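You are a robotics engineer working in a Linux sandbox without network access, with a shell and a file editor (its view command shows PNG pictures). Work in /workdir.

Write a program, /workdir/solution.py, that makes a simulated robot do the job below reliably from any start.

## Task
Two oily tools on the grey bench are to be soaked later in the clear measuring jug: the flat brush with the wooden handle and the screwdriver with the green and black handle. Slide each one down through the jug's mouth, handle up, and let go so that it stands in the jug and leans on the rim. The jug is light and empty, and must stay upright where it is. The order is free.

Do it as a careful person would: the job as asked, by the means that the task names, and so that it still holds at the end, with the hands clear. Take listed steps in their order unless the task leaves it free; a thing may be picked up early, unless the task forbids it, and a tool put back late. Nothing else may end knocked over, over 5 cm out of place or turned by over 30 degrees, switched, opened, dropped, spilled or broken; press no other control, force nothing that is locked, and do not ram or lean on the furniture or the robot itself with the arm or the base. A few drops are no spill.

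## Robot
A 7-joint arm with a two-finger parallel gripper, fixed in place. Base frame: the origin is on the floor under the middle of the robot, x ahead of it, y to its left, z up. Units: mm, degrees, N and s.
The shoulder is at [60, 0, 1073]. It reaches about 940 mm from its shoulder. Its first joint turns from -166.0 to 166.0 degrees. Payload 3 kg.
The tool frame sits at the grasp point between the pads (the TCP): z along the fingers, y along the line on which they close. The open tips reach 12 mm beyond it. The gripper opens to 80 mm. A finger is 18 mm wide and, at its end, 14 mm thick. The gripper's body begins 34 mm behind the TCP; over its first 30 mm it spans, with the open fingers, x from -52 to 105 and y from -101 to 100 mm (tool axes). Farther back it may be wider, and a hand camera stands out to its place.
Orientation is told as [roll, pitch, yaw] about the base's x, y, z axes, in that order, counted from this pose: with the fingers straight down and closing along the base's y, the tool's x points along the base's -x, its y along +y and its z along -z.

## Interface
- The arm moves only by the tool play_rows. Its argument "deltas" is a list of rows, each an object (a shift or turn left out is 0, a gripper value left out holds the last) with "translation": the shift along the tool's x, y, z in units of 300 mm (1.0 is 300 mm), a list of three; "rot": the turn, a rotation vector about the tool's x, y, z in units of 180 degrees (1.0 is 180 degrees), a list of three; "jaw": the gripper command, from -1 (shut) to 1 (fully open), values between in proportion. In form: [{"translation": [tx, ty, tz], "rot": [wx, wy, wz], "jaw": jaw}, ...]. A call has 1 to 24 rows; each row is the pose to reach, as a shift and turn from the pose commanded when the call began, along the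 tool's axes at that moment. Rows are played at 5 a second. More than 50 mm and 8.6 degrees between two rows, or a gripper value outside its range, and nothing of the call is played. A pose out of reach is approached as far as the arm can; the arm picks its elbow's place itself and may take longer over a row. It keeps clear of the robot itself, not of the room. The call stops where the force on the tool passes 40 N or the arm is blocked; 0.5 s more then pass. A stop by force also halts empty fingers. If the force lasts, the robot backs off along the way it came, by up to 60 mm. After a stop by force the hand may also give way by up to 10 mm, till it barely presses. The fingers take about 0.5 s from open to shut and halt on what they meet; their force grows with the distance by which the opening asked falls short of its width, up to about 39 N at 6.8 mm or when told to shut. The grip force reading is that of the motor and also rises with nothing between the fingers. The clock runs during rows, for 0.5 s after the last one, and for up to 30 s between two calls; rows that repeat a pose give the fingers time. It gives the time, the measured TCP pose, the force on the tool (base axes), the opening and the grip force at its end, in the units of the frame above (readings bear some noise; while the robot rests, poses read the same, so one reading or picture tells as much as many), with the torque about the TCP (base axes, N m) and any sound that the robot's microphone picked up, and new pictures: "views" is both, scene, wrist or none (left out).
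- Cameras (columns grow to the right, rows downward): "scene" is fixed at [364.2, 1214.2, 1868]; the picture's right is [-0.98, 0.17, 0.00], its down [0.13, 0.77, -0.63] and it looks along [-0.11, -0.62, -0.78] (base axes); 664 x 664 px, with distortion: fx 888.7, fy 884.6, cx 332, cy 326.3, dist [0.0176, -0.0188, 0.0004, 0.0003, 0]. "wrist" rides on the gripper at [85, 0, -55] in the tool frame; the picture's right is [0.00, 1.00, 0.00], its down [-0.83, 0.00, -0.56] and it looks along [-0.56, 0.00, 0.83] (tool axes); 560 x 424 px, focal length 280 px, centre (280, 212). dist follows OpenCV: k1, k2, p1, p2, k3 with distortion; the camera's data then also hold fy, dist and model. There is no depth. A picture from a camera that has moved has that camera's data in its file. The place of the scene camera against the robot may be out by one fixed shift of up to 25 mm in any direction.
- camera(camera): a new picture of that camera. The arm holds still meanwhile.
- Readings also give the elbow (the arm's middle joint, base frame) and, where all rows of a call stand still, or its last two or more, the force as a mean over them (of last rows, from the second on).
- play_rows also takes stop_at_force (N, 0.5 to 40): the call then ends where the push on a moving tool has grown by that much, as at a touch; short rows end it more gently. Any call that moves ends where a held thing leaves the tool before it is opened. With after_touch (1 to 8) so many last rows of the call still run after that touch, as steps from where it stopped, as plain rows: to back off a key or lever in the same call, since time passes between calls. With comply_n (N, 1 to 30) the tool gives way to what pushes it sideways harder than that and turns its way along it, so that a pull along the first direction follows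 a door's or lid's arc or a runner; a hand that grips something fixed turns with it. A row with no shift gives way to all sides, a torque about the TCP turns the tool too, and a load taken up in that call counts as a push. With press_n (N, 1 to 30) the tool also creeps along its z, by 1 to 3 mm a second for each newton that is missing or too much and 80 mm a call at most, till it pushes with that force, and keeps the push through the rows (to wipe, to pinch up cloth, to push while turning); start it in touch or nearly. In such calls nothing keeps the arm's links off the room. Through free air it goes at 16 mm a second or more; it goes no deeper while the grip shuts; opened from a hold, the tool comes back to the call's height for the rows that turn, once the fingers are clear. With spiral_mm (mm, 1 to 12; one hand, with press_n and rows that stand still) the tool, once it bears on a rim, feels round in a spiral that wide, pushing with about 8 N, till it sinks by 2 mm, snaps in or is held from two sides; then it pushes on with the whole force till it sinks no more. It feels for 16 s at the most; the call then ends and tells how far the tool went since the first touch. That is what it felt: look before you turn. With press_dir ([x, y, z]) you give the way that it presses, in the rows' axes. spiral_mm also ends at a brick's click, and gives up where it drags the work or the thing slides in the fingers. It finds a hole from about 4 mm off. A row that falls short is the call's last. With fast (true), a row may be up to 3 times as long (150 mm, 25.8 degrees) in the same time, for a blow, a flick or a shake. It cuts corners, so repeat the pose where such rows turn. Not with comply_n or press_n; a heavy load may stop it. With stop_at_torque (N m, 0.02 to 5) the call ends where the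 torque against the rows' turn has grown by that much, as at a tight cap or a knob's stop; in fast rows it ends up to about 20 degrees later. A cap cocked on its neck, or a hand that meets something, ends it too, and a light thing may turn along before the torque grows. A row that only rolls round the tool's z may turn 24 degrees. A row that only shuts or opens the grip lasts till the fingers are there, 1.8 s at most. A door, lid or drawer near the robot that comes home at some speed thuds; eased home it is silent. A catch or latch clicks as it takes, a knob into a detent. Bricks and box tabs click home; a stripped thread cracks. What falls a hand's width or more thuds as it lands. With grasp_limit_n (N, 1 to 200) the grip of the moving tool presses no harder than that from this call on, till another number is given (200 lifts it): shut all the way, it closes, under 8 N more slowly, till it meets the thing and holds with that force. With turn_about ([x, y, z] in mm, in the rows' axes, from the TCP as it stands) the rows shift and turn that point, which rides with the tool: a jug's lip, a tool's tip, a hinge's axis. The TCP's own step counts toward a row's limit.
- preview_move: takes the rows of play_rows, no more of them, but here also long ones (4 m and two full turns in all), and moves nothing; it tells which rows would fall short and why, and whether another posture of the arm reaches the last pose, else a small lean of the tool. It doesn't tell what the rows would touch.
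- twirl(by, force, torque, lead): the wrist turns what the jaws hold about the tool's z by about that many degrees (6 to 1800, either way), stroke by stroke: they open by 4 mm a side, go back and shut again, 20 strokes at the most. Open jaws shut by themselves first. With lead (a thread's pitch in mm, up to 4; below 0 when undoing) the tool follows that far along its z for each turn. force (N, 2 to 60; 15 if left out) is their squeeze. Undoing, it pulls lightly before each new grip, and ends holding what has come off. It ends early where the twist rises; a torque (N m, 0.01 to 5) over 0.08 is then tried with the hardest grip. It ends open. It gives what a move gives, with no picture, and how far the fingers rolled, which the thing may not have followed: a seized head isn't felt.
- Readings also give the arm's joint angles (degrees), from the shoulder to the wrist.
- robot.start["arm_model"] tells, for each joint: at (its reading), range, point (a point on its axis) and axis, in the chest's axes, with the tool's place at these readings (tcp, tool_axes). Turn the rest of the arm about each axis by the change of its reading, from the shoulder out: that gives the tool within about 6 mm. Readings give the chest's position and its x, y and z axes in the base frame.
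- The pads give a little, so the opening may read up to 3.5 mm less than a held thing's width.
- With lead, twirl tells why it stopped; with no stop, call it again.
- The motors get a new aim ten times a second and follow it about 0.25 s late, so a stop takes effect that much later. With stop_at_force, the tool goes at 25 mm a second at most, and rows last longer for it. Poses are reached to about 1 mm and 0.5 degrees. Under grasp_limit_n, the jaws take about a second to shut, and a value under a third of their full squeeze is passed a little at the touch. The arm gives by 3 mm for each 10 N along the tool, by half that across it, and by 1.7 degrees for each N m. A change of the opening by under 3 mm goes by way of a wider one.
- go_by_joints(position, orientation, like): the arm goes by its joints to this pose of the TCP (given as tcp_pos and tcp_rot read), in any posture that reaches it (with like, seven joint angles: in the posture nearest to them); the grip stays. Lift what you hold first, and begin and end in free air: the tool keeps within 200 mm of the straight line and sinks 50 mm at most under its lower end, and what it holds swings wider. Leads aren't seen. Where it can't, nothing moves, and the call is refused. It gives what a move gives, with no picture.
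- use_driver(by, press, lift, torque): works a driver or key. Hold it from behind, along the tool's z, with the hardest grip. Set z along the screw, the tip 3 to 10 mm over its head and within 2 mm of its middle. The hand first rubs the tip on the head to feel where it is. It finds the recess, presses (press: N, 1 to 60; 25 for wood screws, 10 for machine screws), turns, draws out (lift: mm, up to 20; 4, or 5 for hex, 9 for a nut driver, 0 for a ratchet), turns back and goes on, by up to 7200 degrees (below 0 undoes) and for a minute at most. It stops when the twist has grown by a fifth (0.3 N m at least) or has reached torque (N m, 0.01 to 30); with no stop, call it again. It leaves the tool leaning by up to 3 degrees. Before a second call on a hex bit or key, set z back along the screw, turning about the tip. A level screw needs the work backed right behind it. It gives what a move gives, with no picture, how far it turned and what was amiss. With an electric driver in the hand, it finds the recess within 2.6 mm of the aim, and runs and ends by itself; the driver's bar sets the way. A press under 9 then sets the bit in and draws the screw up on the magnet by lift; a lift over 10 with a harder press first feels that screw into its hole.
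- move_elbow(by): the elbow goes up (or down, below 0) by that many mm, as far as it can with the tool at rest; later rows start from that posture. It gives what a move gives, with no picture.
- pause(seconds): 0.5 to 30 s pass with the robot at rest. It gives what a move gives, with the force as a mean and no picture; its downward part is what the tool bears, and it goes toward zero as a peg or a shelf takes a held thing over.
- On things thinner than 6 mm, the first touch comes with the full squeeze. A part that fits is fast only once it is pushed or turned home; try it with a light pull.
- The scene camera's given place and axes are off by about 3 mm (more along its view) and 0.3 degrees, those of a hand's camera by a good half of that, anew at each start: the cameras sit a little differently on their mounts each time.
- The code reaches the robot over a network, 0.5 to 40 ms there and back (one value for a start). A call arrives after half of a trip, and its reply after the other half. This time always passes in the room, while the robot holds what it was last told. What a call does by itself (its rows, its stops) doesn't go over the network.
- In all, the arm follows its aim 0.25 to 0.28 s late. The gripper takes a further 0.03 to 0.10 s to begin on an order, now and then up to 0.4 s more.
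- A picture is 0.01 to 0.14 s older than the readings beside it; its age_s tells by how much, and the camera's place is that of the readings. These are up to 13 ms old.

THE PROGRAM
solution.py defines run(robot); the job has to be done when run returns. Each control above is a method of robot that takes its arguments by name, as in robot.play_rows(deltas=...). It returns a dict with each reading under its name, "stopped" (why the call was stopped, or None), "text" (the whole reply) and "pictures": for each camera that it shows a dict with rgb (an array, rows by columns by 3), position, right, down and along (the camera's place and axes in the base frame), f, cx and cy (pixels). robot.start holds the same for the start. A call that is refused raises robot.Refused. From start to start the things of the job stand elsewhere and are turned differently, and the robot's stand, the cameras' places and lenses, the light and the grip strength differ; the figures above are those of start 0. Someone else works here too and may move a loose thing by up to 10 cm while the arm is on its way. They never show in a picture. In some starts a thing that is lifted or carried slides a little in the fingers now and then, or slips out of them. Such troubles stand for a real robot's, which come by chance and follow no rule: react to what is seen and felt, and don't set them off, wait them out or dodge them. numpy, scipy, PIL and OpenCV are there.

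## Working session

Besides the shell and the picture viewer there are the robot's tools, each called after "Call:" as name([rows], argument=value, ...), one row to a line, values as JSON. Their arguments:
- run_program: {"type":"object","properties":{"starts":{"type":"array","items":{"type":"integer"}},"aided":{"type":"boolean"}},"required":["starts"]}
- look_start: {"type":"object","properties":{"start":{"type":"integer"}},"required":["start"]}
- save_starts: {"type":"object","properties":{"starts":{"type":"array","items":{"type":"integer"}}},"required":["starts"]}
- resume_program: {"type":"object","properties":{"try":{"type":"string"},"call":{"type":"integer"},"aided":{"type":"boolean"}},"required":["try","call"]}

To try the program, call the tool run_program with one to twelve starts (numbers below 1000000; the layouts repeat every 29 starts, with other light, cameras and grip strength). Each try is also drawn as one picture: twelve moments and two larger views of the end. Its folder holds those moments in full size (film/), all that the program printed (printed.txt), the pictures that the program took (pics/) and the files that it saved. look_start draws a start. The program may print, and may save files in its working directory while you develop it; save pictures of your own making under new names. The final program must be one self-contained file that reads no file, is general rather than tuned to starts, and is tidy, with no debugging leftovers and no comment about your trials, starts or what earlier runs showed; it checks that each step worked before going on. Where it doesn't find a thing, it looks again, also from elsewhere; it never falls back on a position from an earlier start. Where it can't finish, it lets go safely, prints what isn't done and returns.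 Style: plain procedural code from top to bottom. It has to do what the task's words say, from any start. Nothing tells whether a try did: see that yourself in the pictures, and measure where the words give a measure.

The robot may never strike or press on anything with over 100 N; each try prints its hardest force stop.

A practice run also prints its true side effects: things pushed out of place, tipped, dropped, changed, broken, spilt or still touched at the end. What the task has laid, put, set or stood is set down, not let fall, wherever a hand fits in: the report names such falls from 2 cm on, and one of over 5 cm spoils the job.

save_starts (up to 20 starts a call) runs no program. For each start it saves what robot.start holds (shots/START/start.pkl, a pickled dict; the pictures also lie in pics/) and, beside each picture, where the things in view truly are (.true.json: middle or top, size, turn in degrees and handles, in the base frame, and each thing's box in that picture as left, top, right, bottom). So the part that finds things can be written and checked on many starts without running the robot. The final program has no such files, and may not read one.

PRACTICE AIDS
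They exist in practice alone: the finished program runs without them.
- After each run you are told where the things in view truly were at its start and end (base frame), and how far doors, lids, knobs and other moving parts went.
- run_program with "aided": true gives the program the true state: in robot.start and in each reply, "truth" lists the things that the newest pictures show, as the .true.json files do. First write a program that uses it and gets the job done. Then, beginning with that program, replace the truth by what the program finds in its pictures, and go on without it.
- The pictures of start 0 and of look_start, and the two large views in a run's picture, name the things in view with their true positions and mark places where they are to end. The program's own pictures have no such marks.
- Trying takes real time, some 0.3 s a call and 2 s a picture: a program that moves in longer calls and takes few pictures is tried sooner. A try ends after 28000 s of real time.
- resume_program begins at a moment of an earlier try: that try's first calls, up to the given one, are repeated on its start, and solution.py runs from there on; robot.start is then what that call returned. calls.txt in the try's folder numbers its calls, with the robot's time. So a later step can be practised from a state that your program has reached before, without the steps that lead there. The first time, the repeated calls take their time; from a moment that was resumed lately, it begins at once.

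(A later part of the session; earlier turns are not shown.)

```bash
cd /workdir && cat src/60_steps.py
```

```text
# ---------------------------------------------------------------- the steps of the job

def unvisited_spot(job, visited):
    """A spot well inside the bench that is not near any of those that have been looked at, or None."""
    distance, heading = combinations((420, 600, 780), range(-90, 91, 15))
    spots = distance[:, None] * direction(heading) + BENCH * Z
    if not len(job["bench"]):
        return None if visited else spots[np.argmin(np.abs(heading))]
    spots = spots[inside_bench(job, spots) > 120]
    apart = np.min([length_of((spots - spot)[:, :2]) for spot in visited] + [np.full(len(spots), 999)], axis=0)
    return spots[apart.argmax()] if (apart > 200).any() else None


def look_for(job, name, find, guess):
    """Survey where a thing was last seen, then where the scene camera shows it, then the rest of the bench.

    A find counts once it was made from nearly straight above. Gives the pose and the pictures.
    """
    spot, visited = job["last seen"].get(name), []
    for _ in range(10):
        if spot is None:
            spot = guess(scene_view(job))
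            if spot is None or any(length_of((spot - other)[:2]) < 60 for other in visited):
                spot = unvisited_spot(job, visited)
            if spot is None:
                break
        visited.append(spot)
        views = survey(job, spot)
        pose, spot = find(views, spot)
        if spot is not None:
            job["last seen"][name] = spot
            if length_of((spot - visited[-1])[:2]) < 130:
                return pose, views
    raise Trouble(f"the {name} was not found")


def spot_jug(views, middle=SCENE_MIDDLE, reach=800):
    """The jug's pose and its place, or None for both if it does not show clearly."""
    from_scene = len(views) == 1
    jug, clarity = find_jug(views, middle, reach, 30 * from_scene)
    return (jug, place_of(jug)) if clarity > (0.26 if from_scene else 0.15) else (None, None)


def spot_tool(views, tool, middle=SCENE_MIDDLE, reach=900):
    """A lying tool's pose and its place, or None for both if it does not show clearly."""
    pose, match = find_lying(views, tool, middle, reach)
    return (pose, balance_point(tool, pose)) if match > 0.45 else (None, None)


def locate_jug(job):
    jug, views = look_for(job, "jug", lambda views, spot: spot_jug(views, spot, 330),
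                          lambda view: spot_jug([view])[1])
    if job["holding"]:
        offset = place_of(jug) - place_of(job["jug"])
        job["standing"] = {name: shift(offset) @ pose for name, pose in job["standing"].items()}
        if length_of(offset) < 10:
            jug = shift(offset) @ job["jug"]
    job["jug"] = jug
    unmap_known_things(job)
    return views


def jug_has_stayed(job):
    """Whether the scene camera shows the jug where it showed it before; None if the jug is hidden from it."""
    view = scene_view(job)
    before, now = job["jug in scene"], spot_jug([view], place_of(job["jug"]), 150)[1]
    if now is None:
        return None
    job["jug in scene"] = now
    return before is not None and length_of(project(view, now + 100 * Z) - project(view, before + 100 * Z)) < 4


def locate_tool(job, tool):
    job["lying"][tool["name"]], _ = look_for(job, tool["name"], lambda views, spot: spot_tool(views, tool, spot, 350),
                                             lambda view: spot_tool([view], tool)[1])
    unmap_known_things(job)


def come_over(job, tool, grip, joints, opening):
    """Bring the hand close over a lying tool and look again; gives the hand's pose for the grip."""
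    pose = job["lying"][tool["name"]]
    travel(job, joints)
    set_jaws(job, opening)
    slide_to(job, shift(LOW_HOVER * Z) @ pose @ grip, touch=8)
    seen, match = fit_lying([wrist_view(job)], tool, pose)
    if match < 0.45 or gap_between(tool, seen, pose) > 12:
        raise Trouble(f"the {tool['name']} no longer lies where it lay")
    return seen @ grip


def take_hold(job, tool, grip, joints):
    """Come down on a lying tool and shut the fingers on it."""
    name, along = tool["name"], grip[0, 3]
    width = width_at(tool, along)
    hand = come_over(job, tool, grip, joints, width + FINGER_PLAY)
    slide(job, hand, 5, touch=4)
    if job["hand"][2, 3] > hand[2, 3] + 3:
        raise Trouble(f"the fingers did not get down around the {name}")
    set_jaws(job, 0)
    if not 2 * section_at(tool, along + np.array([-8, 8]))[:, 2].min() - 4 < job["opening"] < width + 5:
        set_jaws(job, width + FINGER_PLAY)
        raise Trouble(f"the fingers did not get hold of the {name}")
    del job["lying"][name]
    job["holding"], job["held"], job["gripped at"] = tool, np.linalg.inv(grip), (job["hand"], job["joints"])


def open_fingers(job):
    job["holding"] = None
    set_jaws(job, job["opening"] + FINGER_PLAY - 2)


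def shift_tool(job, tool, plan):
    """Take a lying tool to a better place, skimming the bench unless something is in the way."""
    take_hold(job, tool, plan["grip"], plan["joints"])
    lift = plan["lift"]
    rise(job, lift, 10)
    if not slide(job, shift(lift * Z) @ plan["goal"] @ plan["grip"], 8, touch=10) and lift > SKIM:
        raise Trouble(f"the {tool['name']} did not get over its new place")
    slide(job, shift(-lift * Z) @ job["hand"], 1.5, touch=3)
    if job["hand"][2, 3] > job["gripped at"][0][2, 3] + 10:
        raise Trouble(f"the {tool['name']} did not get down on the bench")
    job["last seen"][tool["name"]] = balance_point(tool, job["hand"] @ job["held"])
    open_fingers(job)
    rise(job, HIGH_HOVER)


def stroke(job, tool, plan):
    """Press lightly on a lying tool with the finger tips and draw it along."""
    hand = come_over(job, tool, plan["grip"], plan["joints"], 0)
    slide(job, shift(5 * Z) @ hand, 5, touch=4)
    slide(job, shift(-5 * Z) @ hand, 1, touch=2)
    if abs(job["hand"][2, 3] - hand[2, 3]) > 5:
        raise Trouble(f"the finger tips did not meet the {tool['name']}")
    way = place_of(plan["goal"]) - place_of(job["lying"].pop(tool["name"]))
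    job["last seen"][tool["name"]] = balance_point(tool, plan["goal"])
    note(job, job["robot"].play_rows(deltas=rows_to(job, shift(way) @ job["hand"], 6), press_n=4,
                                     press_dir=(-job["hand"][2, :3]).tolist()))
    rise(job, HIGH_HOVER)


def pick_up(job, tool):
    """Lift a tool by its handle's end; from an awkward place or the bench's edge, move it to a better one first."""
    for moves in range(6):
        locate_tool(job, tool)
        pose = job["lying"][tool["name"]]
        grips, merits = useful_grips(job, tool)
        opening = width_at(tool, tool["hold_at"]) + FINGER_PLAY
        score, above = rate_grips(job, obstacles(job, but=tool), pose @ grips, opening)
        best = np.argmax(score + merits)
        possible = np.isfinite(score[best])
        good = merits[best] > merits.max() - 6 and footing(job, tool, pose, tool["rolls"]) > EDGE_MARGIN
        lifts = (SKIM,) if possible else (SKIM, 110, 220)
        plan = None if possible and (good or moves > 1) else plan_shift(job, tool, grips, merits, lifts)
        if plan:
            shift_tool(job, tool, plan)
        elif possible:
            take_hold(job, tool, grips[best], above[best])
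            job["held as seen"], match = find_held(wrist_view(job), tool, job["hand"], job["held"])
            if match < 0.5 or gap_between(tool, job["held as seen"], job["held"]) > 20:
                open_fingers(job)
                raise Trouble(f"the {tool['name']} is not held by its handle's end")
            rise(job, HIGH_HOVER, 10)
            return
        else:
            plan = plan_stroke(job, tool, grips, merits)
            if plan is None:
                break
            stroke(job, tool, plan)
    raise Trouble(f"the handle of the {tool['name']} cannot be reached")


def check_hold(job):
    """See how the tool sits in the fingers now, compared with the last look; gives how far its ends have moved."""
    tool, before = job["holding"], job["held as seen"]
    seen, match = find_held(wrist_view(job), tool, job["hand"], before)
    if match < 0.55:
        raise Trouble(f"the {tool['name']} does not show in the fingers as it should")
    gap = gap_between(tool, seen, before)
    if gap > 5.5:
        job["held"], job["held as seen"] = seen @ np.linalg.inv(before) @ job["held"], seen
    return gap


def bring_over_jug(job, tool):
    """Carry the held tool to where its way into the jug begins; gives the plan for that way."""
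    check_hold(job)
    for _ in range(3):
        plan = plan_insertion(job, obstacles(job), tool, job["held"], placements(job, tool), 0.015)
        if plan is None:
            break
        travel(job, plan["joints"])
        if check_hold(job) < 15:
            return plan
    raise Trouble(f"the {tool['name']} cannot go into the jug as it is held")


def lower_into_jug(job, tool, plan, just_surveyed):
    """Slide the held tool down through the mouth till it touches the floor; backs out and says so if it cannot."""
    near = shift(-LAST_STRETCH * plan["pose"][:3, 0]) @ plan["pose"]
    trail = []
    for share in (1.4, 1.0, 0.5, 0.0):
        trail.append(job["hand"])
        hand = shift(share * plan["way"]) @ near @ np.linalg.inv(job["held"])
        if not slide(job, hand, 10, touch=3 if share < 1.4 else None):
            break
        if share >= 1 and jug_has_stayed(job) not in ((True, None) if just_surveyed else (True,)):
            break
        if 0 < share < 1.4 and check_hold(job) > 25:
            break
    else:
        trail.append(job["hand"])
        slide(job, plan["pose"] @ shift(8 * X) @ np.linalg.inv(job["held"]), 1.0, touch=2)
        if abs(tip_of(tool, job["hand"] @ job["held"])[2] - tip_of(tool, plan["pose"])[2]) < 10:
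            return True
    for hand in trail[:0:-1]:
        slide(job, hand, 10)
    return False


def stand_in_jug(job, tool):
    """Carry the held tool to the jug, slide it in and let go."""
    for attempt in range(4):
        if attempt:
            locate_jug(job)
        if lower_into_jug(job, tool, bring_over_jug(job, tool), just_surveyed=attempt > 0):
            job["standing"][tool["name"]] = job["hand"] @ job["held"]
            open_fingers(job)
            slide(job, job["hand"] @ shift(-50 * Z), 6)
            rise(job, 70)
            return
    raise Trouble(f"the {tool['name']} did not go into the jug")


def review_jug(job):
    """Look at the jug and note which tools stand in it; gives those that do not."""
    views = locate_jug(job)
    job["standing"] = {}
    for tool in TOOLS:
        pose, match = find_standing(views, tool, job["jug"])
        tip = tip_of(tool, pose) - place_of(job["jug"])
        if match > 0.4 and length_of(tip[:2]) < INSIDE_AT_RIM and tip[2] < 30 and -pose[2, 0] > 0.7:
            job["standing"][tool["name"]] = pose
            job["lying"].pop(tool["name"], None)
    unmap_known_things(job)
    return [tool for tool in TOOLS if tool["name"] not in job["standing"]]


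def let_go_safely(job):
    """Lay a tool that is still held back where it came from, and raise the hand."""
    if job["holding"]:
        hand, joints = job["gripped at"]
        if length_of(place_of(hand) - place_of(job["hand"])) > 10:
            travel(job, follow(job["arm"], joints, hand[None], (shift(HIGH_HOVER * Z) @ hand)[None])[0][0])
            slide(job, hand, 5, touch=8)
        if length_of(place_of(hand) - place_of(job["hand"])) > 15:
            raise Trouble(f"the {job['holding']['name']} could not be laid back")
        open_fingers(job)
    if job["hand"][2, 3] < BENCH + HIGH_HOVER:
        rise(job, HIGH_HOVER)


def begin(robot):
    job = {"robot": robot, "arm": read_arm(robot.start), "clutter": np.zeros((0, 3)), "bench": np.zeros((0, 3)),
           "jug": None, "lying": {}, "standing": {}, "holding": None}
    note(job, robot.start)
    wrist, scene = (prepare(robot.start["pictures"][camera]) for camera in ("wrist", "scene"))
    eye = shift(wrist["position"])
    eye[:3, :3] = Rotation.from_matrix(np.column_stack([wrist["right"], wrist["down"], wrist["along"]])).as_matrix()
    job["eye"], job["mount error"] = np.linalg.inv(job["hand"]) @ eye, mount_error(wrist, job["hand"], job["opening"])
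    job["last seen"] = {tool["name"]: spot_tool([scene], tool)[1] for tool in TOOLS}
    job["last seen"]["jug"] = job["jug in scene"] = spot_jug([scene])[1]
    return job


def run(robot):
    job = begin(robot)
    waiting, tries = list(TOOLS), {tool["name"]: 0 for tool in TOOLS}
    for _ in range(30):
        try:
            let_go_safely(job)
            waiting = review_jug(job)
            if not waiting:
                print("Both tools stand in the jug.")
                return
            tool = min(waiting, key=lambda tool: tries[tool["name"]] // 6)
            if tries[tool["name"]] >= 12:
                break
            tries[tool["name"]] += 1
            pick_up(job, tool)
            stand_in_jug(job, tool)
        except Trouble as trouble:
            print(f"Trouble: {trouble}.")
    try:
        let_go_safely(job)
    except Trouble as trouble:
        print(f"Trouble: {trouble}.")
    print("Not seen standing in the jug: the " + " and the ".join(tool["name"] for tool in waiting) + ".")
```

```bash
cd /workdir && cat src/30_vision.py && cat dev.py && cat t_dead.py && cat rep.py && cat t_goal.py && cat ed.py build.sh
```

```text
# ---------------------------------------------------------------- pictures

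def project(view, points):
    """Pixel columns and rows of points; those behind the camera land far outside."""
    offset = np.asarray(points, float) - view["position"]
    depth = offset @ view["along"]
    x, y = (np.where(depth > 5, offset @ view[axis] / np.maximum(depth, 5), 2.5).clip(-2.5, 2.5)
            for axis in ("right", "down"))
    if "dist" in view:
        k1, k2, p1, p2, k3 = view["dist"]
        r2 = np.minimum(x * x + y * y, 1.0)
        gain = 1 + r2 * (k1 + r2 * (k2 + r2 * k3))
        x, y = (x * gain + 2 * p1 * x * y + p2 * (r2 + 2 * x * x),
                y * gain + 2 * p2 * x * y + p1 * (r2 + 2 * y * y))
    return np.stack([view["cx"] + view["f"] * x, view["cy"] + view.get("fy", view["f"]) * y], axis=-1) - 0.5


def values_at(image, pixels):
    return cv2.remap(image, pixels.astype(np.float32), None, cv2.INTER_LINEAR)


def sample(view, layer, points):
    return values_at(view[layer], project(view, points))


def level_grid(middle, reach, cell, height):
    ticks = np.arange(-round(reach / cell), round(reach / cell) + 1) * cell
    return np.stack(np.broadcast_arrays(middle[0] + ticks[None], middle[1] + ticks[:, None], height), axis=-1)


def paint_hull(image, pixels, value):
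    hull = cv2.convexHull(np.round(pixels * 16).astype(np.int32))
    cv2.fillConvexPoly(image, hull, value, cv2.LINE_8, 4)


def prepare(picture, hand=None, opening=None):
    """A picture with its layers: brightness, the two tell-tale colours, and where no finger is in the way."""
    view = dict(picture)
    rgb = picture["rgb"].astype(np.float32)
    view["grey"] = np.log(rgb.mean(2) + 20)
    smooth = cv2.GaussianBlur(rgb, (0, 0), 0.6) + 10
    smooth /= np.median((smooth / smooth[..., 1:2]).reshape(-1, 3), axis=0)
    red, green, blue = np.moveaxis(smooth, 2, 0)
    view["green"] = np.clip((np.log(green / np.maximum(red, blue)) - 0.07) / 0.16, 0, 1)
    warmth = np.minimum(1.3 * np.log(red / green), np.log(green / blue))
    view["wood"] = (np.clip((warmth - 0.05) / 0.08, 0, 1) * np.clip((red - blue - 14) / 8, 0, 1)
                    * (red < 1.5 * green) * (green < 1.8 * blue)).astype(np.float32)
    view["open"] = np.ones(rgb.shape[:2], np.float32)
    if hand is not None:
        for x, y, z in finger_boxes(opening):
            corners = combinations(*[(low - 4, high + 4) for low, high in (x, y, z)]).T
            paint_hull(view["open"], project(view, moved(hand, corners)), 0)
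    return view


def mount_error(view, hand, opening):
    """How far the hand camera sits from its given place, in the tool frame, told by the outline of the dark pads."""
    corners = np.array([(9, 0, 9.2), (9, 9, 9.2), (9, 9, -5.7), (-9, 8.7, -5.6), (-9, 0, -5.6)])
    normals = np.array([(0, 0, 1), (0, 1, 0), (0, 1, 0), (0, 0, -1)])
    outline = np.linspace(corners[:-1], corners[1:], 12)[2:-2] + opening / 2 * Y
    error = np.zeros(3)
    for step, count in ((1.2, 8), (0.3, 6)):
        trials = error + step * combinations(*[range(-count, count + 1)] * 3).T
        outside, inside = (sample(view, "grey", moved(hand @ shift(-trials), np.vstack(
            [(outline + way * step * normals).reshape(-1, 3) * (1, side, 1) for side in (1, -1)]))) for way in (1, -1))
        error = trials[np.maximum(outside - inside, -0.2).mean(1).argmax()]
    return error


# ---------------------------------------------------------------- finding the tools

def draw_tool(view, tool, pose, corner, shape, zoom):
    """Where a tool in this pose shows its colour, in an enlarged window of a picture."""
    sections = tool["sections"]
    rings = moved(pose, section_rings(sections).reshape(-1, 3)).reshape(len(sections), -1, 3)
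    pixels = (project(view, rings) - corner + 0.5) * zoom - 0.5
    distance = length_of((rings[1:] + rings[:-1]).mean(1) / 2 - view["position"])
    image = np.zeros((shape[0] * zoom, shape[1] * zoom), np.uint8)
    for k in np.argsort(-distance):
        paint_hull(image, pixels[k:k + 2].reshape(-1, 2), 255 * int(sections[k, 3]))
    return cv2.resize(image, shape[::-1], interpolation=cv2.INTER_AREA).astype(np.float32) / 255


def windows_on(views, tool, pose, margin):
    """The parts of the pictures around a tool's handle."""
    sections = tool["sections"]
    handle = sections[:np.flatnonzero(sections[:, 3])[-1] + 2] + [0, margin, margin, 0]
    handle[[0, -1], 0] += [-margin, margin]
    outline = moved(pose, section_rings(handle).reshape(-1, 3))
    windows = []
    for view in views:
        near = np.zeros_like(view["open"])
        paint_hull(near, project(view, outline), 1)
        left, top, width, height = cv2.boundingRect(near.astype(np.uint8))
        if width * height > 30:
            part = np.s_[top:top + height, left:left + width]
            seen = view[tool["colour"]][part]
            weight = near[part] * np.maximum(view["open"][part], seen > 0.5)
            zoom = int(np.clip(260 / np.sqrt(width * height), 1, 4))
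            windows.append((view, np.array([left, top]), seen, weight, zoom))
    return windows


def match_of(windows, tool, pose):
    """How well a tool in this pose covers the pixels of its colour, from 0 to 1."""
    shares = []
    for view, corner, seen, weight, zoom in windows:
        drawn = draw_tool(view, tool, pose, corner, seen.shape, zoom)
        shares.append((np.minimum(drawn, seen) * weight).sum() / ((np.maximum(drawn, seen) * weight).sum() + 5))
    return float(np.mean(shares)) if shares else 0.0


def fit_tool(views, tool, pose_of, values, steps):
    """Vary the values that give a tool's pose till it matches the pictures; gives them and the match."""
    values, steps = np.array(values, float), np.array(steps, float)
    for scale, margin in ((1.0, 26), (0.35, 12)):
        windows = windows_on(views, tool, pose_of(*values), margin)
        simplex = np.vstack([values, values + np.diag(steps * scale)])
        result = minimize(lambda trial: -match_of(windows, tool, pose_of(*trial)), values, method="Nelder-Mead",
                          options={"initial_simplex": simplex, "xatol": 0.15, "fatol": 0.002,
                                   "maxfev": 45 * len(values)})
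        values = result.x
    return values, -result.fun


def fit_lying(views, tool, pose):
    start = [*balance_point(tool, pose)[:2], heading_of(pose[:3, 0])]
    values, match = fit_tool(views, tool, lambda *trial: lying_pose(tool, *trial), start, (7, 7, 7))
    return lying_pose(tool, *values), match


def find_held(view, tool, hand, held):
    """The pose of a tool between the pads, in the hand's frame, searched widely around the expected one."""
    def pose_of(slid, sunk, swung, aside=0.0, askew=0.0):
        return shift([slid, aside, sunk]) @ turn(Y, swung) @ turn(Z, askew) @ held

    trials = combinations((-16, -8, 0, 8, 16), (-6, 0, 6), range(-60, 61, 6)).T
    windows = [(view, np.zeros(2), view[tool["colour"]], np.maximum(view["open"], view[tool["colour"]] > 0.5), 1)]
    start = max(trials, key=lambda trial: match_of(windows, tool, hand @ pose_of(*trial)) - abs(trial[2]) / 300)
    values, match = fit_tool([view], tool, lambda *trial: hand @ pose_of(*trial), (*start, 0, 0), (4, 4, 4, 2, 2))
    return pose_of(*values[:3]), match


def fit_standing(views, tool, pose):
    def pose_of(x, y, z, nod, sway, spin=0.0):
        return shift([x, y, z]) @ pose @ turn(Y, nod) @ turn(Z, sway) @ turn(X, spin)

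    steps = (6, 6, 4, 5, 5, 15)[:5 + tool["flat"]]
    values, match = fit_tool(views, tool, pose_of, np.zeros(len(steps)), steps)
    return pose_of(*values), match


def find_standing(views, tool, jug):
    """The best match for a tool that leans in the jug."""
    heading, tip_at = combinations(range(0, 360, 10), (-38, -19, 0))
    poses = leaning_pose(tool, jug, heading, tip_at, 0 * tip_at, 0 * tip_at, 0.0)
    matches = [match_of(windows_on(views[:2], tool, pose, 12), tool, pose) for pose in poses]
    return fit_standing(views, tool, poses[np.argmax(matches)])


def find_lying(views, tool, middle, reach):
    """The best match for a tool that lies on the bench within reach of a point."""
    cell = 4.0
    grid = level_grid(middle, reach + 130, cell, BENCH + tool["lying"])
    seen = sum(sample(view, tool["colour"], grid) for view in views)
    seen /= np.maximum(1, sum(sample(view, "open", grid) for view in views))
    stencil = level_grid((0, 0), 140, cell, 0.0)
    sections = tool["sections"]
    scores = []
    for heading in range(0, 360, 10):
        along, across = stencil @ direction(heading) + tool["balance"], np.abs(stencil @ direction(heading + 90))
        painted = sections[np.clip(np.searchsorted(sections[:, 0], along) - 1, 0, None), 3] > 0
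        inside = (painted & (along > 0) & (across < section_at(tool, along)[..., 1])).astype(np.float32)
        around = cv2.dilate(inside, np.ones((11, 11))) - cv2.dilate(inside, np.ones((3, 3)))
        scores.append(cv2.filter2D(seen, -1, (inside - 0.6 * around) / inside.sum(), borderType=cv2.BORDER_CONSTANT))
    scores = np.array(scores) * (length_of(grid[..., :2] - np.array(middle[:2])) < reach)
    fits = [(None, 0.0)]
    for _ in range(3):
        k, row, column = np.unravel_index(scores.argmax(), scores.shape)
        if scores[k, row, column] < max(0.2, fits[-1][1] - 0.3):
            break
        pose = lying_pose(tool, *grid[row, column, :2], 10.0 * k)
        handle_end = sections[np.flatnonzero(sections[:, 3])[-1] + 1, 0]
        for start in (pose, pose @ shift(handle_end * X) @ turn(Z, 180)):
            fits.append(fit_lying(views, tool, start))
        fits.sort(key=lambda fit: fit[1])
        scores[:, length_of(grid - grid[row, column]) < 90] = 0
    return fits[-1]


# ---------------------------------------------------------------- finding the jug

def line_layers(view, middle, reach, cell, height):
    """Thin lines on a level plane: how much brighter they are across (mean, cosine and sine part)."""
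    grid = level_grid(middle, reach, cell, height)
    pixel = length_of(np.append(middle[:2], height) - view["position"]) / view["f"]
    blur = max(0.8 * pixel, 0.9) / cell
    image = cv2.GaussianBlur(sample(view, "grey", grid), (0, 0), blur)
    valid = cv2.erode((sample(view, "open", grid) > 0.99).astype(np.float32), np.ones((9, 9)))
    xx, yy, xy = (-cv2.Sobel(image, -1, *order) * blur ** 2 / 4 for order in ((2, 0), (0, 2), (1, 1)))
    slope = np.hypot(cv2.Sobel(image, -1, 1, 0), cv2.Sobel(image, -1, 0, 1)) * blur / 8
    gain = valid / (np.sqrt(xx ** 2 + yy ** 2 + 2 * xy ** 2) + 0.5 * slope + 0.006)
    return np.stack([(xx + yy) / 2, (xx - yy) / 2, xy]) * gain


def circle_score(layers, radius, cell):
    """For each cell as the centre: how well a circle lies on bright lines."""
    around = np.arange(0, 360, 1.0)
    half = int(radius / cell) + 2
    columns, rows = np.round(radius / cell * direction(around)[:, :2] + half).astype(int).T
    score = 0
    for layer, weight in zip(layers, (np.ones_like(around), *direction(2 * around).T[:2])):
        kernel = np.zeros((2 * half + 1, 2 * half + 1), np.float32)
        np.add.at(kernel, (rows, columns), weight / len(around))
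        score = score + cv2.filter2D(layer.astype(np.float32), -1, kernel, borderType=cv2.BORDER_CONSTANT)
    return score


def ring_brightness(view, rings):
    """How much each closed ring of points stands out as a thin bright line, from -1 to 1."""
    pixels = project(view, rings)
    tangents = np.roll(pixels, -1, -2) - np.roll(pixels, 1, -2)
    across = 1.3 * tangents[..., ::-1] * (1, -1) / (length_of(tangents)[..., None] + 1e-9)
    image = cv2.GaussianBlur(view["grey"], (0, 0), 0.6)
    left, middle, right = (values_at(image, pixels + side * across) for side in (-1, 0, 1))
    ridge = middle - (left + right) / 2
    return (values_at(view["open"], pixels) * ridge / (np.abs(ridge) + np.abs(left - right) / 4 + 0.01)).mean(-1)


def jug_clarity(views, poses, spout=False):
    """How clearly the jug's bright rim and the rings of its foot show in each of these poses."""
    around = np.arange(0, 360, 3.0)
    rings = ((rim_radius(around)[:, None] if spout else RIM_RADIUS) * direction(around) + (JUG_HEIGHT + 0.5) * Z,
             DARK_RING_RADIUS * direction(around) + Z, BRIGHT_RING_RADIUS * direction(around) + Z)
    rim, dark, bright = (np.mean([ring_brightness(view, moved(poses, ring)) for view in views], axis=0)
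                         for ring in rings)
    return np.sqrt(np.maximum(rim, 0) * np.maximum(0.65 * -dark + 0.35 * bright, 0.01))


def find_jug(views, middle, reach, height_doubt=0):
    """The best match for the jug within reach of a point: its pose and how clearly it shows."""
    cell = 1.6
    foot, rim = (sum(line_layers(view, middle, reach + 70, cell, BENCH + height) for view in views) / len(views)
                 for height in (1, JUG_HEIGHT + 0.5))
    on_foot = circle_score(-foot, DARK_RING_RADIUS, cell)
    on_foot += cv2.dilate(on_foot, np.ones((5, 5)))
    grid = level_grid(middle, reach + 70, cell, BENCH)
    score = np.maximum(on_foot, 0.03) * circle_score(rim, RIM_RADIUS, cell)
    score *= length_of(grid[..., :2] - np.array(middle[:2])) < reach
    x, y, z = combinations(range(-3, 4), range(-3, 4), range(-height_doubt, height_doubt + 1, 6))
    fits = []
    for _ in range(12 if height_doubt else 3):
        peak = grid[np.unravel_index(score.argmax(), score.shape)]
        score[length_of(grid - peak) < 8] = 0
        sight = peak + 100 * Z - views[0]["position"]
        trials = shift(peak + np.column_stack([x, y, 0 * z]) + z[:, None] * sight / sight[2])
        clarity = jug_clarity(views, trials)
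        fits.append((clarity.max(), trials[clarity.argmax()]))
    x, y, heading = combinations((-0.7, 0, 0.7), (-0.7, 0, 0.7), range(0, 360, 5))
    trials = shift(np.column_stack([x, y, 0 * x])) @ max(fits, key=lambda fit: fit[0])[1] @ turn(Z, heading)
    clarity = jug_clarity(views, trials, spout=True)
    return trials[clarity.argmax()], float(clarity.max())


# ================= development wrapper =================
import pickle as _pk, time as _tm, traceback as _tb
_L=open('dev.txt','w'); _D={'views':[], 'truth':None,'t':0,'jobs':[]}
_N={'screwdriver':'cross screwdriver','brush':'chip brush'}
def _log(*a): print('%5.1f'%_D['t'],*a,file=_L,flush=True)
def _r(v,n=0): return np.round(v,n).tolist() if n else np.round(v).astype(int).tolist()
def _ends(tool):
    t=(_D['truth'] or {}).get(_N[tool['name']])
    if not t: return None
    c=np.array(t['centre']); d=c-np.array(t['handles'][0]); d/=length_of(d)
    if t['tilt']==0: d=direction(t['yaw'])
    return c,d
def _err(tool,pose):
    e=_ends(tool)
    if e is None or pose is None: return ''
    c,d=e; m=moved(pose,[tool['length']/2*X])[0]
    return 'err mid %s dir %s'%(_r(pose[:3,:3].T@(m-c),1),_r(np.degrees(pose[:3,:3].T@(-d))[1:],1))
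class _Robot:
    def __init__(s,r): s._r=r; s.start=r.start; s.Refused=r.Refused; s._see(r.start); s.n=0
    def _see(s,x):
        if x.get('truth'):
            new={t['name']:t for t in x['truth']}
            for k in ('cross screwdriver','chip brush','measuring jug'):
                o=_D.setdefault('last',{}).get(k)
                if k in new:
                    if k=='measuring jug' and o and (length_of(np.array(o['centre'])-new[k]['centre'])>1.5 or o['tilt']!=new[k]['tilt']): _log('   JUG MOVED',o['centre'],new[k]['centre'],o['yaw'],new[k]['yaw'],new[k]['tilt'])
                    _D['last'][k]=new[k]
            _D['truth']=new
        _D['t']=x.get('time',_D['t'])
    def __getattr__(s,name):
        def call(**k):
            try: x=getattr(s._r,name)(**k)
            except s.Refused as e: _log('   REFUSED',name,str(e)[:150]); raise
            s._see(x); s.n+=1
            if x.get('stopped'): _log('   stop',s.n,name,x['stopped'][:110],x.get('force'))
            if name=='go_by_joints' and np.abs(np.array(k['like'])-x['joint angles']).max()>12: _log('   posture off',_r(k['like']),_r(x['joint angles']))
            return x
        return call
def _wrap(name,after=None,before=None):
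    if name not in globals(): return
    f=globals()[name]
    def g(*a,**k):
        if before: before(*a,**k)
        t=_tm.process_time(); r=f(*a,**k)
        if after: after(r,_tm.process_time()-t,*a,**k)
        return r
    globals()[name]=g
def _keep(r,t,job):
    _D['views'].append(dict(pic={k:r[k] for k in ('rgb','position','right','down','along','f','cx','cy')},hand=job['hand'],opening=job['opening'],truth=_D['truth'],t=_D['t'],holding=job['holding'] and job['holding']['name'],held=job.get('held'),jug=job['jug']))
_wrap('wrist_view',_keep)
_wrap('scene_view',lambda r,t,job:_D.setdefault('scenes',[]).append(dict(pic={k:v for k,v in r.items() if k not in ('grey','green','wood','open')},t=_D['t'],truth=_D['truth'],joints=job['joints'],jug=job['jug'])))
_wrap('mount_error',lambda r,*a:_log(' mount',_r(r,1)))
def _jug(r,t,views,*a):
    j=(_D['truth'] or {}).get('measuring jug'); e=''
    if j: e='err %s %d'%(_r((place_of(r[0])-np.array(j['centre'])+14.5*direction(j['yaw']))[:2],1),(heading_of(r[0][:3,0])-j['yaw']+180)%360-180)
    _log(' jug v%d n%d %.2f'%(len(_D['views']),len(views),r[1]),_r(place_of(r[0])[:2]),_r(heading_of(r[0][:3,0])),e)
_wrap('find_jug',_jug)
_wrap('find_lying',lambda r,t,v,tool,*a:_log(' lying',tool['name'],'%.2f'%r[1],None if r[0] is None else (_r(place_of(r[0])[:2]),_r(heading_of(r[0][:3,0]))),_err(tool,r[0])))
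_wrap('fit_lying',lambda r,t,v,tool,p:len(v)==1 and 'dist' not in v[0] and _log(' hover v%d'%len(_D['views']),'%.2f'%r[1],'gap %.1f'%gap_between(tool,r[0],p),_err(tool,r[0])))
for _n in ('fit_held','find_held'): _wrap(_n,lambda r,t,v,tool,h,p,_n=_n:_log(' '+_n+' v%d'%len(_D['views']),'%.2f'%r[1],'gap %.1f'%gap_between(tool,r[0],p),'tilt %.1f'%np.degrees(np.arcsin(r[0][2,0])),_r(place_of(np.linalg.inv(r[0])),1),_err(tool,h@r[0])))
def _st(r,t,v,tool,jug):
    if r[1]>0.2:
        tip=tip_of(tool,r[0])-place_of(jug); _log(' standing',tool['name'],'%.2f'%r[1],'tip',_r(tip),'lean %.0f to %.0f'%(np.degrees(np.arccos(-r[0][2,0])),heading_of(-r[0][:3,0])),_err(tool,r[0]),'rim %.1f'%distance_to_tool(tool,r[0],moved(jug,JUG_OUTLINE[:120]*[.96,.96,1])).min())
_wrap('find_standing',_st)
def _pi(r,t,job,tree,tool,held,o,sloth=0):
    if sloth:
        _log(' plan',len(o[0]),r and ('tip',_r(tip_of(tool,r['pose'])-place_of(job['jug'])),'lean %.0f to %.0f'%(np.degrees(np.arccos(-r['pose'][2,0])),heading_of(-r['pose'][:3,0])),'hand tilt %.0f'%np.degrees(np.arccos(-(r['pose']@np.linalg.inv(held))[2,2])),*['%s %.1f'%(k,r[k]) for k in ('score','merit','room','ease') if k in r]),'t%.1f'%t)
_wrap('plan_insertion',_pi)
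def _snap(job): _D['jobs'].append({k:(dict(v) if isinstance(v,dict) else v) for k,v in job.items() if k!='robot'})
_wrap('useful_grips',lambda r,t,job,tool:(_snap(job),_log(' grips',_r(r[1][::2],1),'edge %.0f foot %.0f'%(inside_bench(job,balance_point(tool,job['lying'][tool['name']])),footing(job,tool,job['lying'][tool['name']],tool['rolls'])),'t%.1f'%t)))
for _n in ('shift','stroke'): _wrap('plan_'+_n,lambda r,t,job,tool,*a,_n=_n:_log(' '+{'shift':'DRAG','stroke':'STROKE'}[_n],r and (_r(place_of(r['goal'])[:2]),_r(heading_of(r['goal'][:3,0])),'%.1f'%r['score'],'lift',r['lift']),'t%.1f'%t))
_wrap('take_hold',lambda r,t,job,*a:_log(' holding w',job['opening']),lambda job,tool,grip,*a:_log('take',tool['name'],_r(place_of(grip),1),'z',_r(grip[:3,2],2),'D' if grip[0,0]>0 else 'U'))
_wrap('survey',lambda r,t,job,spot:_log('survey',_r(spot[:2]),'v%d'%len(_D['views']),'t%.1f'%t))
_wrap('open_fingers',None,lambda job:_log('open; tip',_r(tip_of(job['holding'],job['hand']@job['held'])-place_of(job['jug']),1)))
def _sl(r,t,job,goal,*a,**k):
    e=length_of(place_of(goal)-place_of(job['hand']))
    if e>3.5: _log('   slide short %.1f'%e,_r(job['joints']))
_wrap('slide',_sl)
_print=print
def print(*a,**k):
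    if not k: _log('PRINT',*a)
    _print(*a,**k)
_run=run
def run(robot):
    t=_tm.process_time()
    try: (globals().get('experiment') or _run)(_Robot(robot))
    except Exception: _log(_tb.format_exc()); raise
    finally:
        _log('cpu %.0f'%(_tm.process_time()-t)); _pk.dump({'views':_D['views'],'jobs':_D['jobs'],'scenes':_D.get('scenes',[])},open('dev.pkl','wb'))
import pickle
from sol import *
for d in ('125','132'):
    job=pickle.load(open('runs/019_start%s/dev.pkl'%d,'rb'))['jobs'][-1]; tool=SCREWDRIVER; arm=job['arm']
    g,m=useful_grips(job,tool); p=plan_shift(job,tool,g,m,(SKIM,110,220))
    start=job['lying']['screwdriver']@p['grip']; end=p['goal']@p['grip']
    q=inverse(arm,start[None],p['joints'])[0]; q,e=follow(arm,q,start[None],end[None],8); q,e=follow(arm,q,end[None],(shift(120*Z)@end)[None]); print(d,q.round(),e)
    del job['lying']['screwdriver']; tree=obstacles(job); job['opening']=80
    H=np.arange(0,300,40.); Q,ok=inverse(arm,shift(H[:,None]*Z)@shift(120*Z)@end,q[0]); hands=forward(arm,Q)[0]
    print(ok, arm_room(tree,arm,Q,60).round(), room_for(tree,hands,PALM,60).round(), forward(arm,Q)[1][0,5].round())
job=pickle.load(open('runs/019_start128/dev.pkl','rb'))['jobs'][3]; tool=SCREWDRIVER; pose=job['lying']['screwdriver']; print(place_of(pose),heading_of(pose[:3,0]),place_of(job['jug']))
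tree=obstacles(job,but=tool); g,m=useful_grips(job,tool)
places=better_places(job,tree,tool,g,m,360,range(-180,180,30)); print(len(places[0]),places[1][:3])
for along,side in combinations(np.arange(14, tool["length"] - 12, 14), (0, 180)).T:
    tilt=np.arange(-45,46,15.); hands=pose@grip_poses(tool,along+0*tilt,side+0*tilt,tilt,0*tilt); o=width_at(tool,along)+FINGER_PLAY
    j,e=postures_for(job['arm'],hands)
    if along>100: print(along,side,'hand',hand_room(tree,hands,o).round().astype(int),'arm',arm_room(tree,job['arm'],j).round().astype(int),'ease',e.round().astype(int))
import sys,glob,re
# compact report of a batch: rep.py 013
for f in sorted(glob.glob('runs/%s_start*/dev.txt'%sys.argv[1]),key=lambda f:int(re.findall(r'start(\d+)',f)[0])):
    L=open(f).read().splitlines(); ev=[]
    for l in L:
        t=l[:5].strip(); b=l[6:].strip()
        if b.startswith('PRINT'): ev.append('[%s %s]'%(t.split('.')[0],b[6:].replace('Trouble: ','').replace('the ','')[:42]))
        elif b.startswith('DRAG'): ev.append('drag'+''.join(re.findall(r"lift', (\d+)",b)) if 'None' not in b else 'nodrag')
        elif b.startswith('STROKE'): ev.append('stroke' if 'None' not in b else 'nostroke')
        elif b.startswith('take'): m=re.findall(r'take (\w+) \[([-\d.]+),.*z \[([-\d.]+), ([-\d.]+)',b)[0]; ev.append('%s@%.0f/%s'%(m[0][:2],float(m[1]),m[2]))
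        elif b.startswith('JUG MOVED'): n=list(map(float,re.findall(r'-?[\d.]+',b))); ev.append('JUG%+.0f,%+.0f'%(n[3]-n[0],n[4]-n[1])+(' TILT%d'%n[8] if n[8] else ''))
        elif b.startswith('plan'): m=re.findall(r"lean (\d+) to (-?\d+)', 'hand tilt (\d+)",b); ev.append('P%s>%s/h%s'%m[0] if m else 'NOPLAN')
        elif b.startswith('jug') and ' n1 ' in b and not b.startswith('jug v0'): ev.append('s'+b.split()[3][1:])
        elif b.startswith('jug') and ' n2 ' in b: ev.append('L'+b.split()[3][1:])
        elif b.startswith('REFUSED'): ev.append('REF')
        elif b.startswith('stop') and 'as much as was asked' not in b and 'left the tool' not in b: ev.append('STOP(%s)'%b[10:70])
        elif 'Traceback' in l: ev.append('CRASH '+L[-3][:150])
    st=[re.findall(r'standing (\w\w).* ([\d.]+) tip (.*) lean (\d+) to (-?\d+).*rim (.*)',l) for l in L[-4:]]
    print(re.findall(r'start(\d+)',f)[0]+':',' '.join(ev),*['%s %s %s>%s r%s'%(s[0][0],s[0][2].replace(' ',''),s[0][3],s[0][4],s[0][5]) for s in st if s])
import sys,pickle,time
from sol import *
D=pickle.load(open(sys.argv[1]+'/dev.pkl','rb')); job=D['jobs'][int(sys.argv[2])]; tool=TOOLS[int(sys.argv[3])]
tree=obstacles(job,but=tool); g,m=useful_grips(job,tool)
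c=balance_point(tool,job['lying'][tool['name']])
dx,dy,h=combinations(range(-360,361,40),range(-360,361,40),range(0,360,30))
goals=lying_pose(tool,c[0]+dx,c[1]+dy,h)
t=time.time()
room=room_for(tree,goals,tool_points(tool)); sup=inside_bench(job, moved(goals, [(tool["balance"] + step) * X for step in (-45, 45)])).min(1)
goals=goals[(room>8)&(sup>20)]; print(len(goals))
best=np.full(len(goals),-np.inf)
for k in range(0,len(g),2):
    best=np.maximum(best,m[k]+rate_grips(job,tree,goals@g[k],58)[0])
print(np.isfinite(best).sum(),time.time()-t)
im=np.full((800,800,3),255,np.uint8)
P=lambda q:(int(400+q[0]-c[0]),int(400-q[1]+c[1]))
def dots(Q,col,r=1):
    for k,q in enumerate(Q): cv2.circle(im,P(q),r,col(q) if callable(col) else col,-1)
cm=cv2.applyColorMap(np.arange(256,dtype=np.uint8)[None],cv2.COLORMAP_TURBO)[0]
dots(job['bench'],(210,210,210),2); dots(highest_per_cell(tree.data),lambda q:cm[int(np.clip((q[2]-730)*255/200,0,255))].tolist(),2)
dots(moved(job['lying'][tool['name']],tool_points(tool)),(0,0,0))
for G,b in zip(goals,best):
    q=balance_point(tool,G)
    cv2.line(im,P(q),P(q-17*G[:3,0]),(0,0,255) if np.isfinite(b) else (170,200,170),1)
cv2.imwrite('v/a.png',im)
def sub(f,a,b):
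    f='/workdir/src/'+f; s=open(f).read(); assert a in s,(f,a[:60]); open(f,'w').write(s.replace(a,b))
def cut(f,a,b,new):
    f='/workdir/src/'+f; s=open(f).read(); i=s.index(a); j=s.index(b,i) if b else len(s); open(f,'w').write(s[:i]+new+s[j:])
#!/bin/bash
cd /workdir; cat src/*.py > sol.py; cat sol.py dev.py $1 > solution.py; python3 -m py_compile solution.py
```

```bash
cd /workdir && python3 t_dead.py; python3 t_goal.py runs/019_start128 3 0; cat runs/019_start128/dev.txt | cut -c1-200 | head -70; ls runs/019_start128 runs/019_start128/film
```

```text
125 [[-120.   20.  113.  172.   22.   -3.   59.]] [1.90723829]
[ True  True  True False False False False False] [ 1.  7. 25. 52. 60. 60. 60. 60.] [60. 60. 60. 60. 60. 60. 60. 60.] [ 282.  -15. 1051.]
132 [[  52.   -8.  -16.  164. -112.   14.  -48.]] [9.59567996]
[ True  True False False  True  True  True  True] [17. -5. -1. 18. 35. 60. 60. 60.] [60. 60. 60. 60. 60. 60. 60. 60.] [ 276.  157. 1075.]
[660.99529587  70.16678511 748.59549485] -94.43425028866591 [725.44318182  28.08764822 730.        ]
180 [77.53954693 77.2352442  74.28848043]
112.0 0.0 hand [-25  -6  -6  -5  -6  -5  -6] arm [ -9  -2 -23 -45 -59 -63 -66] ease [52 56 58 58 58 56 52]
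112.0 180.0 hand [ -5  -4  -5  -6  -6  -6 -25] arm [ -9  -2 -23 -45 -59 -63 -66] ease [53 57 56 42 33 29 16]
126.0 0.0 hand [-25  -7  -6  -6  -5  -6  -6] arm [-22   1 -11 -33 -52 -61 -64] ease [52 56 58 58 58 56 53]
126.0 180.0 hand [ -3  -6  -4  -5  -5  -6 -25] arm [-22   1 -11 -33 -52 -61 -64] ease [52 56 56 43 34 29 16]
140.0 0.0 hand [-25  -6  -6  -6  -6  -6  -5] arm [-35 -12   2 -22 -43 -57 -62] ease [52 56 58 58 59 57 53]
140.0 180.0 hand [ -6  -4  -6  -4  -6  -6 -25] arm [-35 -12   2 -22 -43 -57 -62] ease [52 56 57 43 34 30 16]
154.0 0.0 hand [-25  -6  -6  -6  -6  -6  -6] arm [-48 -24   1  -9 -31 -50 -59] ease [51 56 58 59 58 57 53]
154.0 180.0 hand [ -6  -2  -5  -4  -6  -5 -25] arm [-47 -24   1  -9 -31 -50 -59] ease [52 56 58 44 35 31 17]
168.0 0.0 hand [-25  -6  -6  -6  -5  -5  -5] arm [-58 -36 -12   4 -20 -40 -54] ease [51 55 58 59 58 57 53]
168.0 180.0 hand [ -6  -6  -5  -5  -5  -5 -25] arm [-58 -36 -12   3 -20 -40 -54] ease [51 56 58 45 35 31 17]
182.0 0.0 hand [-25  -6  -6  -5  -5  -6  -6] arm [-66 -45 -23  -1  -7 -28 -45] ease [51 55 58 59 58 57 53]
182.0 180.0 hand [ -6  -6  -5  -6  -5  -6 -25] arm [-66 -44 -23  -1  -7 -28 -45] ease [51 55 58 45 36 32 17]
405
253 1.3901634216308594
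  0.0  mount [-0.6, 0.9, 1.2]
  0.0  lying screwdriver 0.82 ([438, -46], 43) err mid [-8.6, -0.1, -3.2] dir [-1.7, -3.5]
  0.0  lying brush 0.95 ([999, 93], 145) err mid [-5.7, 2.4, 0.5] dir [-0.3, 0.0]
  0.0  jug v0 n1 0.58 [727, 28] 45 err [2.9, -0.4] 0
 10.5 survey [727, 28] v4 t3.9
 10.5  jug v4 n4 0.58 [725, 28] 45 err [1.0, -0.7] 0
 22.8 survey [490, 3] v8 t3.7
 22.8  lying screwdriver 0.80 ([443, -44], 45) err mid [-3.0, 0.3, -2.8] dir [-0.3, -3.5]
 22.8  grips [40.3, 39.1, 33.4, 29.4, 33.3, 22.4] edge 54 foot -100 t2.3
 22.8  DRAG ([489, 58], -45, '31.5', 'lift', 3.0) t1.4
 22.8 take screwdriver [84.0, 0.0, 0.0] z [0.06, 0.0, -1.0] U
 36.9  hover v9 0.86 gap 2.2 err mid [-1.8, -0.9, -2.7] dir [-0.7, -3.5]
 40.9  holding w 26.2
 44.2    stop 27 play_rows stopped in row 9: the force on the tool changed by as much as was asked; the commanded pose now lies on the ro [-0.3, -0.6, 2.1]
 44.2    slide short 29.5 [7, 28, -4, 142, 12, 11, -19]
 45.2    stop 28 play_rows stopped in row 2: the force on the tool changed by as much as was asked; the commanded pose now lies on the ro [0.1, 0.5, 0.2]
 45.2 open; tip [-86.8, 4.2, 10.4]
 57.7 survey [509, 7] v13 t4.0
 57.7  lying screwdriver 0.79 ([436, -7], 9) err mid [-2.5, 0.3, -2.8] dir [0.9, -3.5]
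 57.7  grips [40.3, 39.4, 33.4, 28.2, 33.1, 22.1] edge 65 foot -77 t2.4
 57.7  DRAG ([507, 60], -51, '37.6', 'lift', 3.0) t1.8
 57.7 take screwdriver [84.0, 0.0, 0.0] z [0.06, -0.0, -1.0] D
 68.4    posture off [-10, 0, 13, 137, -16, 51, -112] [4, 0, 0, 137, -16, 52, -112]
 76.2  hover v14 0.88 gap 1.2 err mid [-1.7, 0.4, -2.7] dir [0.4, -3.5]
 81.2  holding w 26.1
 87.2 open; tip [-89.5, -124.7, 6.8]
101.5 survey [552, 5] v18 t4.3
101.5  lying screwdriver 0.80 ([503, 60], -50) err mid [-2.2, 0.7, -2.8] dir [1.7, -3.5]
101.5  grips [40.3, 39.1, 33.4, 28.2, 33.2, 22.4] edge 107 foot 37 t2.5
101.5 take screwdriver [26.0, 0.0, 0.0] z [0.69, -0.0, -0.73] D
115.9  hover v19 0.82 gap 2.1 err mid [-0.7, 1.4, -2.7] dir [1.3, -3.5]
120.0  holding w 32.7
120.0  find_held v20 0.93 gap 4.4 tilt 41.3 [26.4, 0.0, 2.4] err mid [-1.8, 1.1, -2.7] dir [1.2, -1.4]
123.6  find_held v21 0.94 gap 1.4 tilt 40.9 [26.1, 0.0, 3.5] err mid [-2.2, 0.3, -3.5] dir [0.1, -1.9]
123.6  plan 480 ('tip', [-23, -6, 5], 'lean 23 to 15', 'hand tilt 24', 'score 40.3') t0.5
127.5    stop 74 go_by_joints the held thing left the tool; the commanded pose is now the measured one [-2.3, -2.0, 0.3]
127.5    posture off [4, 33, 0, 67, 5, 57, -13] [14, 26, -9, 95, -10, 65, -65]
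127.5 PRINT Trouble: the screwdriver slipped out of the fingers.
136.0 survey [725, 28] v25 t4.2
136.0  jug v25 n4 0.59 [725, 28] 45 err [0.5, -0.5] -1
136.0  standing screwdriver 0.67 tip [94, 23, -56] lean 70 to -156 err mid [100.0, 8.0, -0.5] dir [48.6, 12.8] rim 129.1
147.9 survey [703, -5] v29 t4.4
147.9  lying screwdriver 0.70 ([661, 70], -94) err mid [-3.0, 3.9, 0.2] dir [3.7, 0.6]
147.9  grips [40.3, 39.4, 33.4, 28.2, 33.3, 22.1] edge 179 foot 42 t2.4
147.9  DRAG None t1.6
147.9  STROKE None t0.5
147.9 PRINT Trouble: the handle of the screwdriver cannot be reached.
164.2 survey [725, 28] v33 t3.9
164.2  jug v33 n4 0.59 [725, 28] 45 err [0.5, -0.5] -1
164.2  standing screwdriver 0.66 tip [-90, 127, -56] lean 67 to -84 err mid [99.1, 5.9, 10.3] dir [13.4, 25.3] rim 117.3
175.8 survey [655, -1] v37 t3.7
175.8  lying screwdriver 0.77 ([661, 70], -94) err mid [-2.3, 4.4, 0.2] dir [4.0, 0.6]
175.8  grips [40.3, 39.4, 33.4, 28.2, 33.3, 22.1] edge 178 foot 41 t2.6
175.8  DRAG None t1.7
175.8  STROKE None t0.5
175.8 PRINT Trouble: the handle of the screwdriver cannot be reached.
196.1 survey [725, 28] v41 t4.5
196.1  jug v41 n4 0.60 [725, 28] 45 err [0.5, -0.5] -1
196.1  standing screwdriver 0.64 tip [-235, 46, -25] lean 79 to -31 err mid [93.4, 11.7, 2.0] dir [53.3, 4.1] rim 124.2
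208.5 survey [656, -2] v45 t3.8
208.5  lying screwdriver 0.77 ([662, 69], -95) err mid [-2.1, 4.7, 0.2] dir [3.6, 0.6]
208.5  grips [40.3, 39.4, 33.4, 28.2, 33.3, 22.1] edge 176 foot 39 t2.7
208.5  DRAG None t1.7
208.5  STROKE None t0.5
208.5 PRINT Trouble: the handle of the screwdriver cannot be reached.
224.9 survey [725, 28] v49 t3.8
224.9  jug v49 n4 0.60 [725, 28] 45 err [0.5, -0.5] -1
224.9  standing screwdriver 0.62 tip [-161, 120, -5] lean 83 to -62 err mid [99.5, 13.7, 1.2] dir [31.8, 15.1] rim 113.4
236.3 survey [656, -2] v53 t3.9
236.3  lying screwdriver 0.77 ([662, 69], -95) err mid [-2.2, 4.4, 0.2] dir [3.6, 0.6]
runs/019_start128:
calls.txt
dev.pkl
dev.txt
film
film.png
pics
printed.txt
solution.py

runs/019_start128/film:
00_0s.png
01_31s.png
02_55s.png
03_87s.png
04_119s.png
05_158s.png
06_232s.png
07_291s.png
08_373s.png
09_433s.png
10_547s.png
11_646s.png
```

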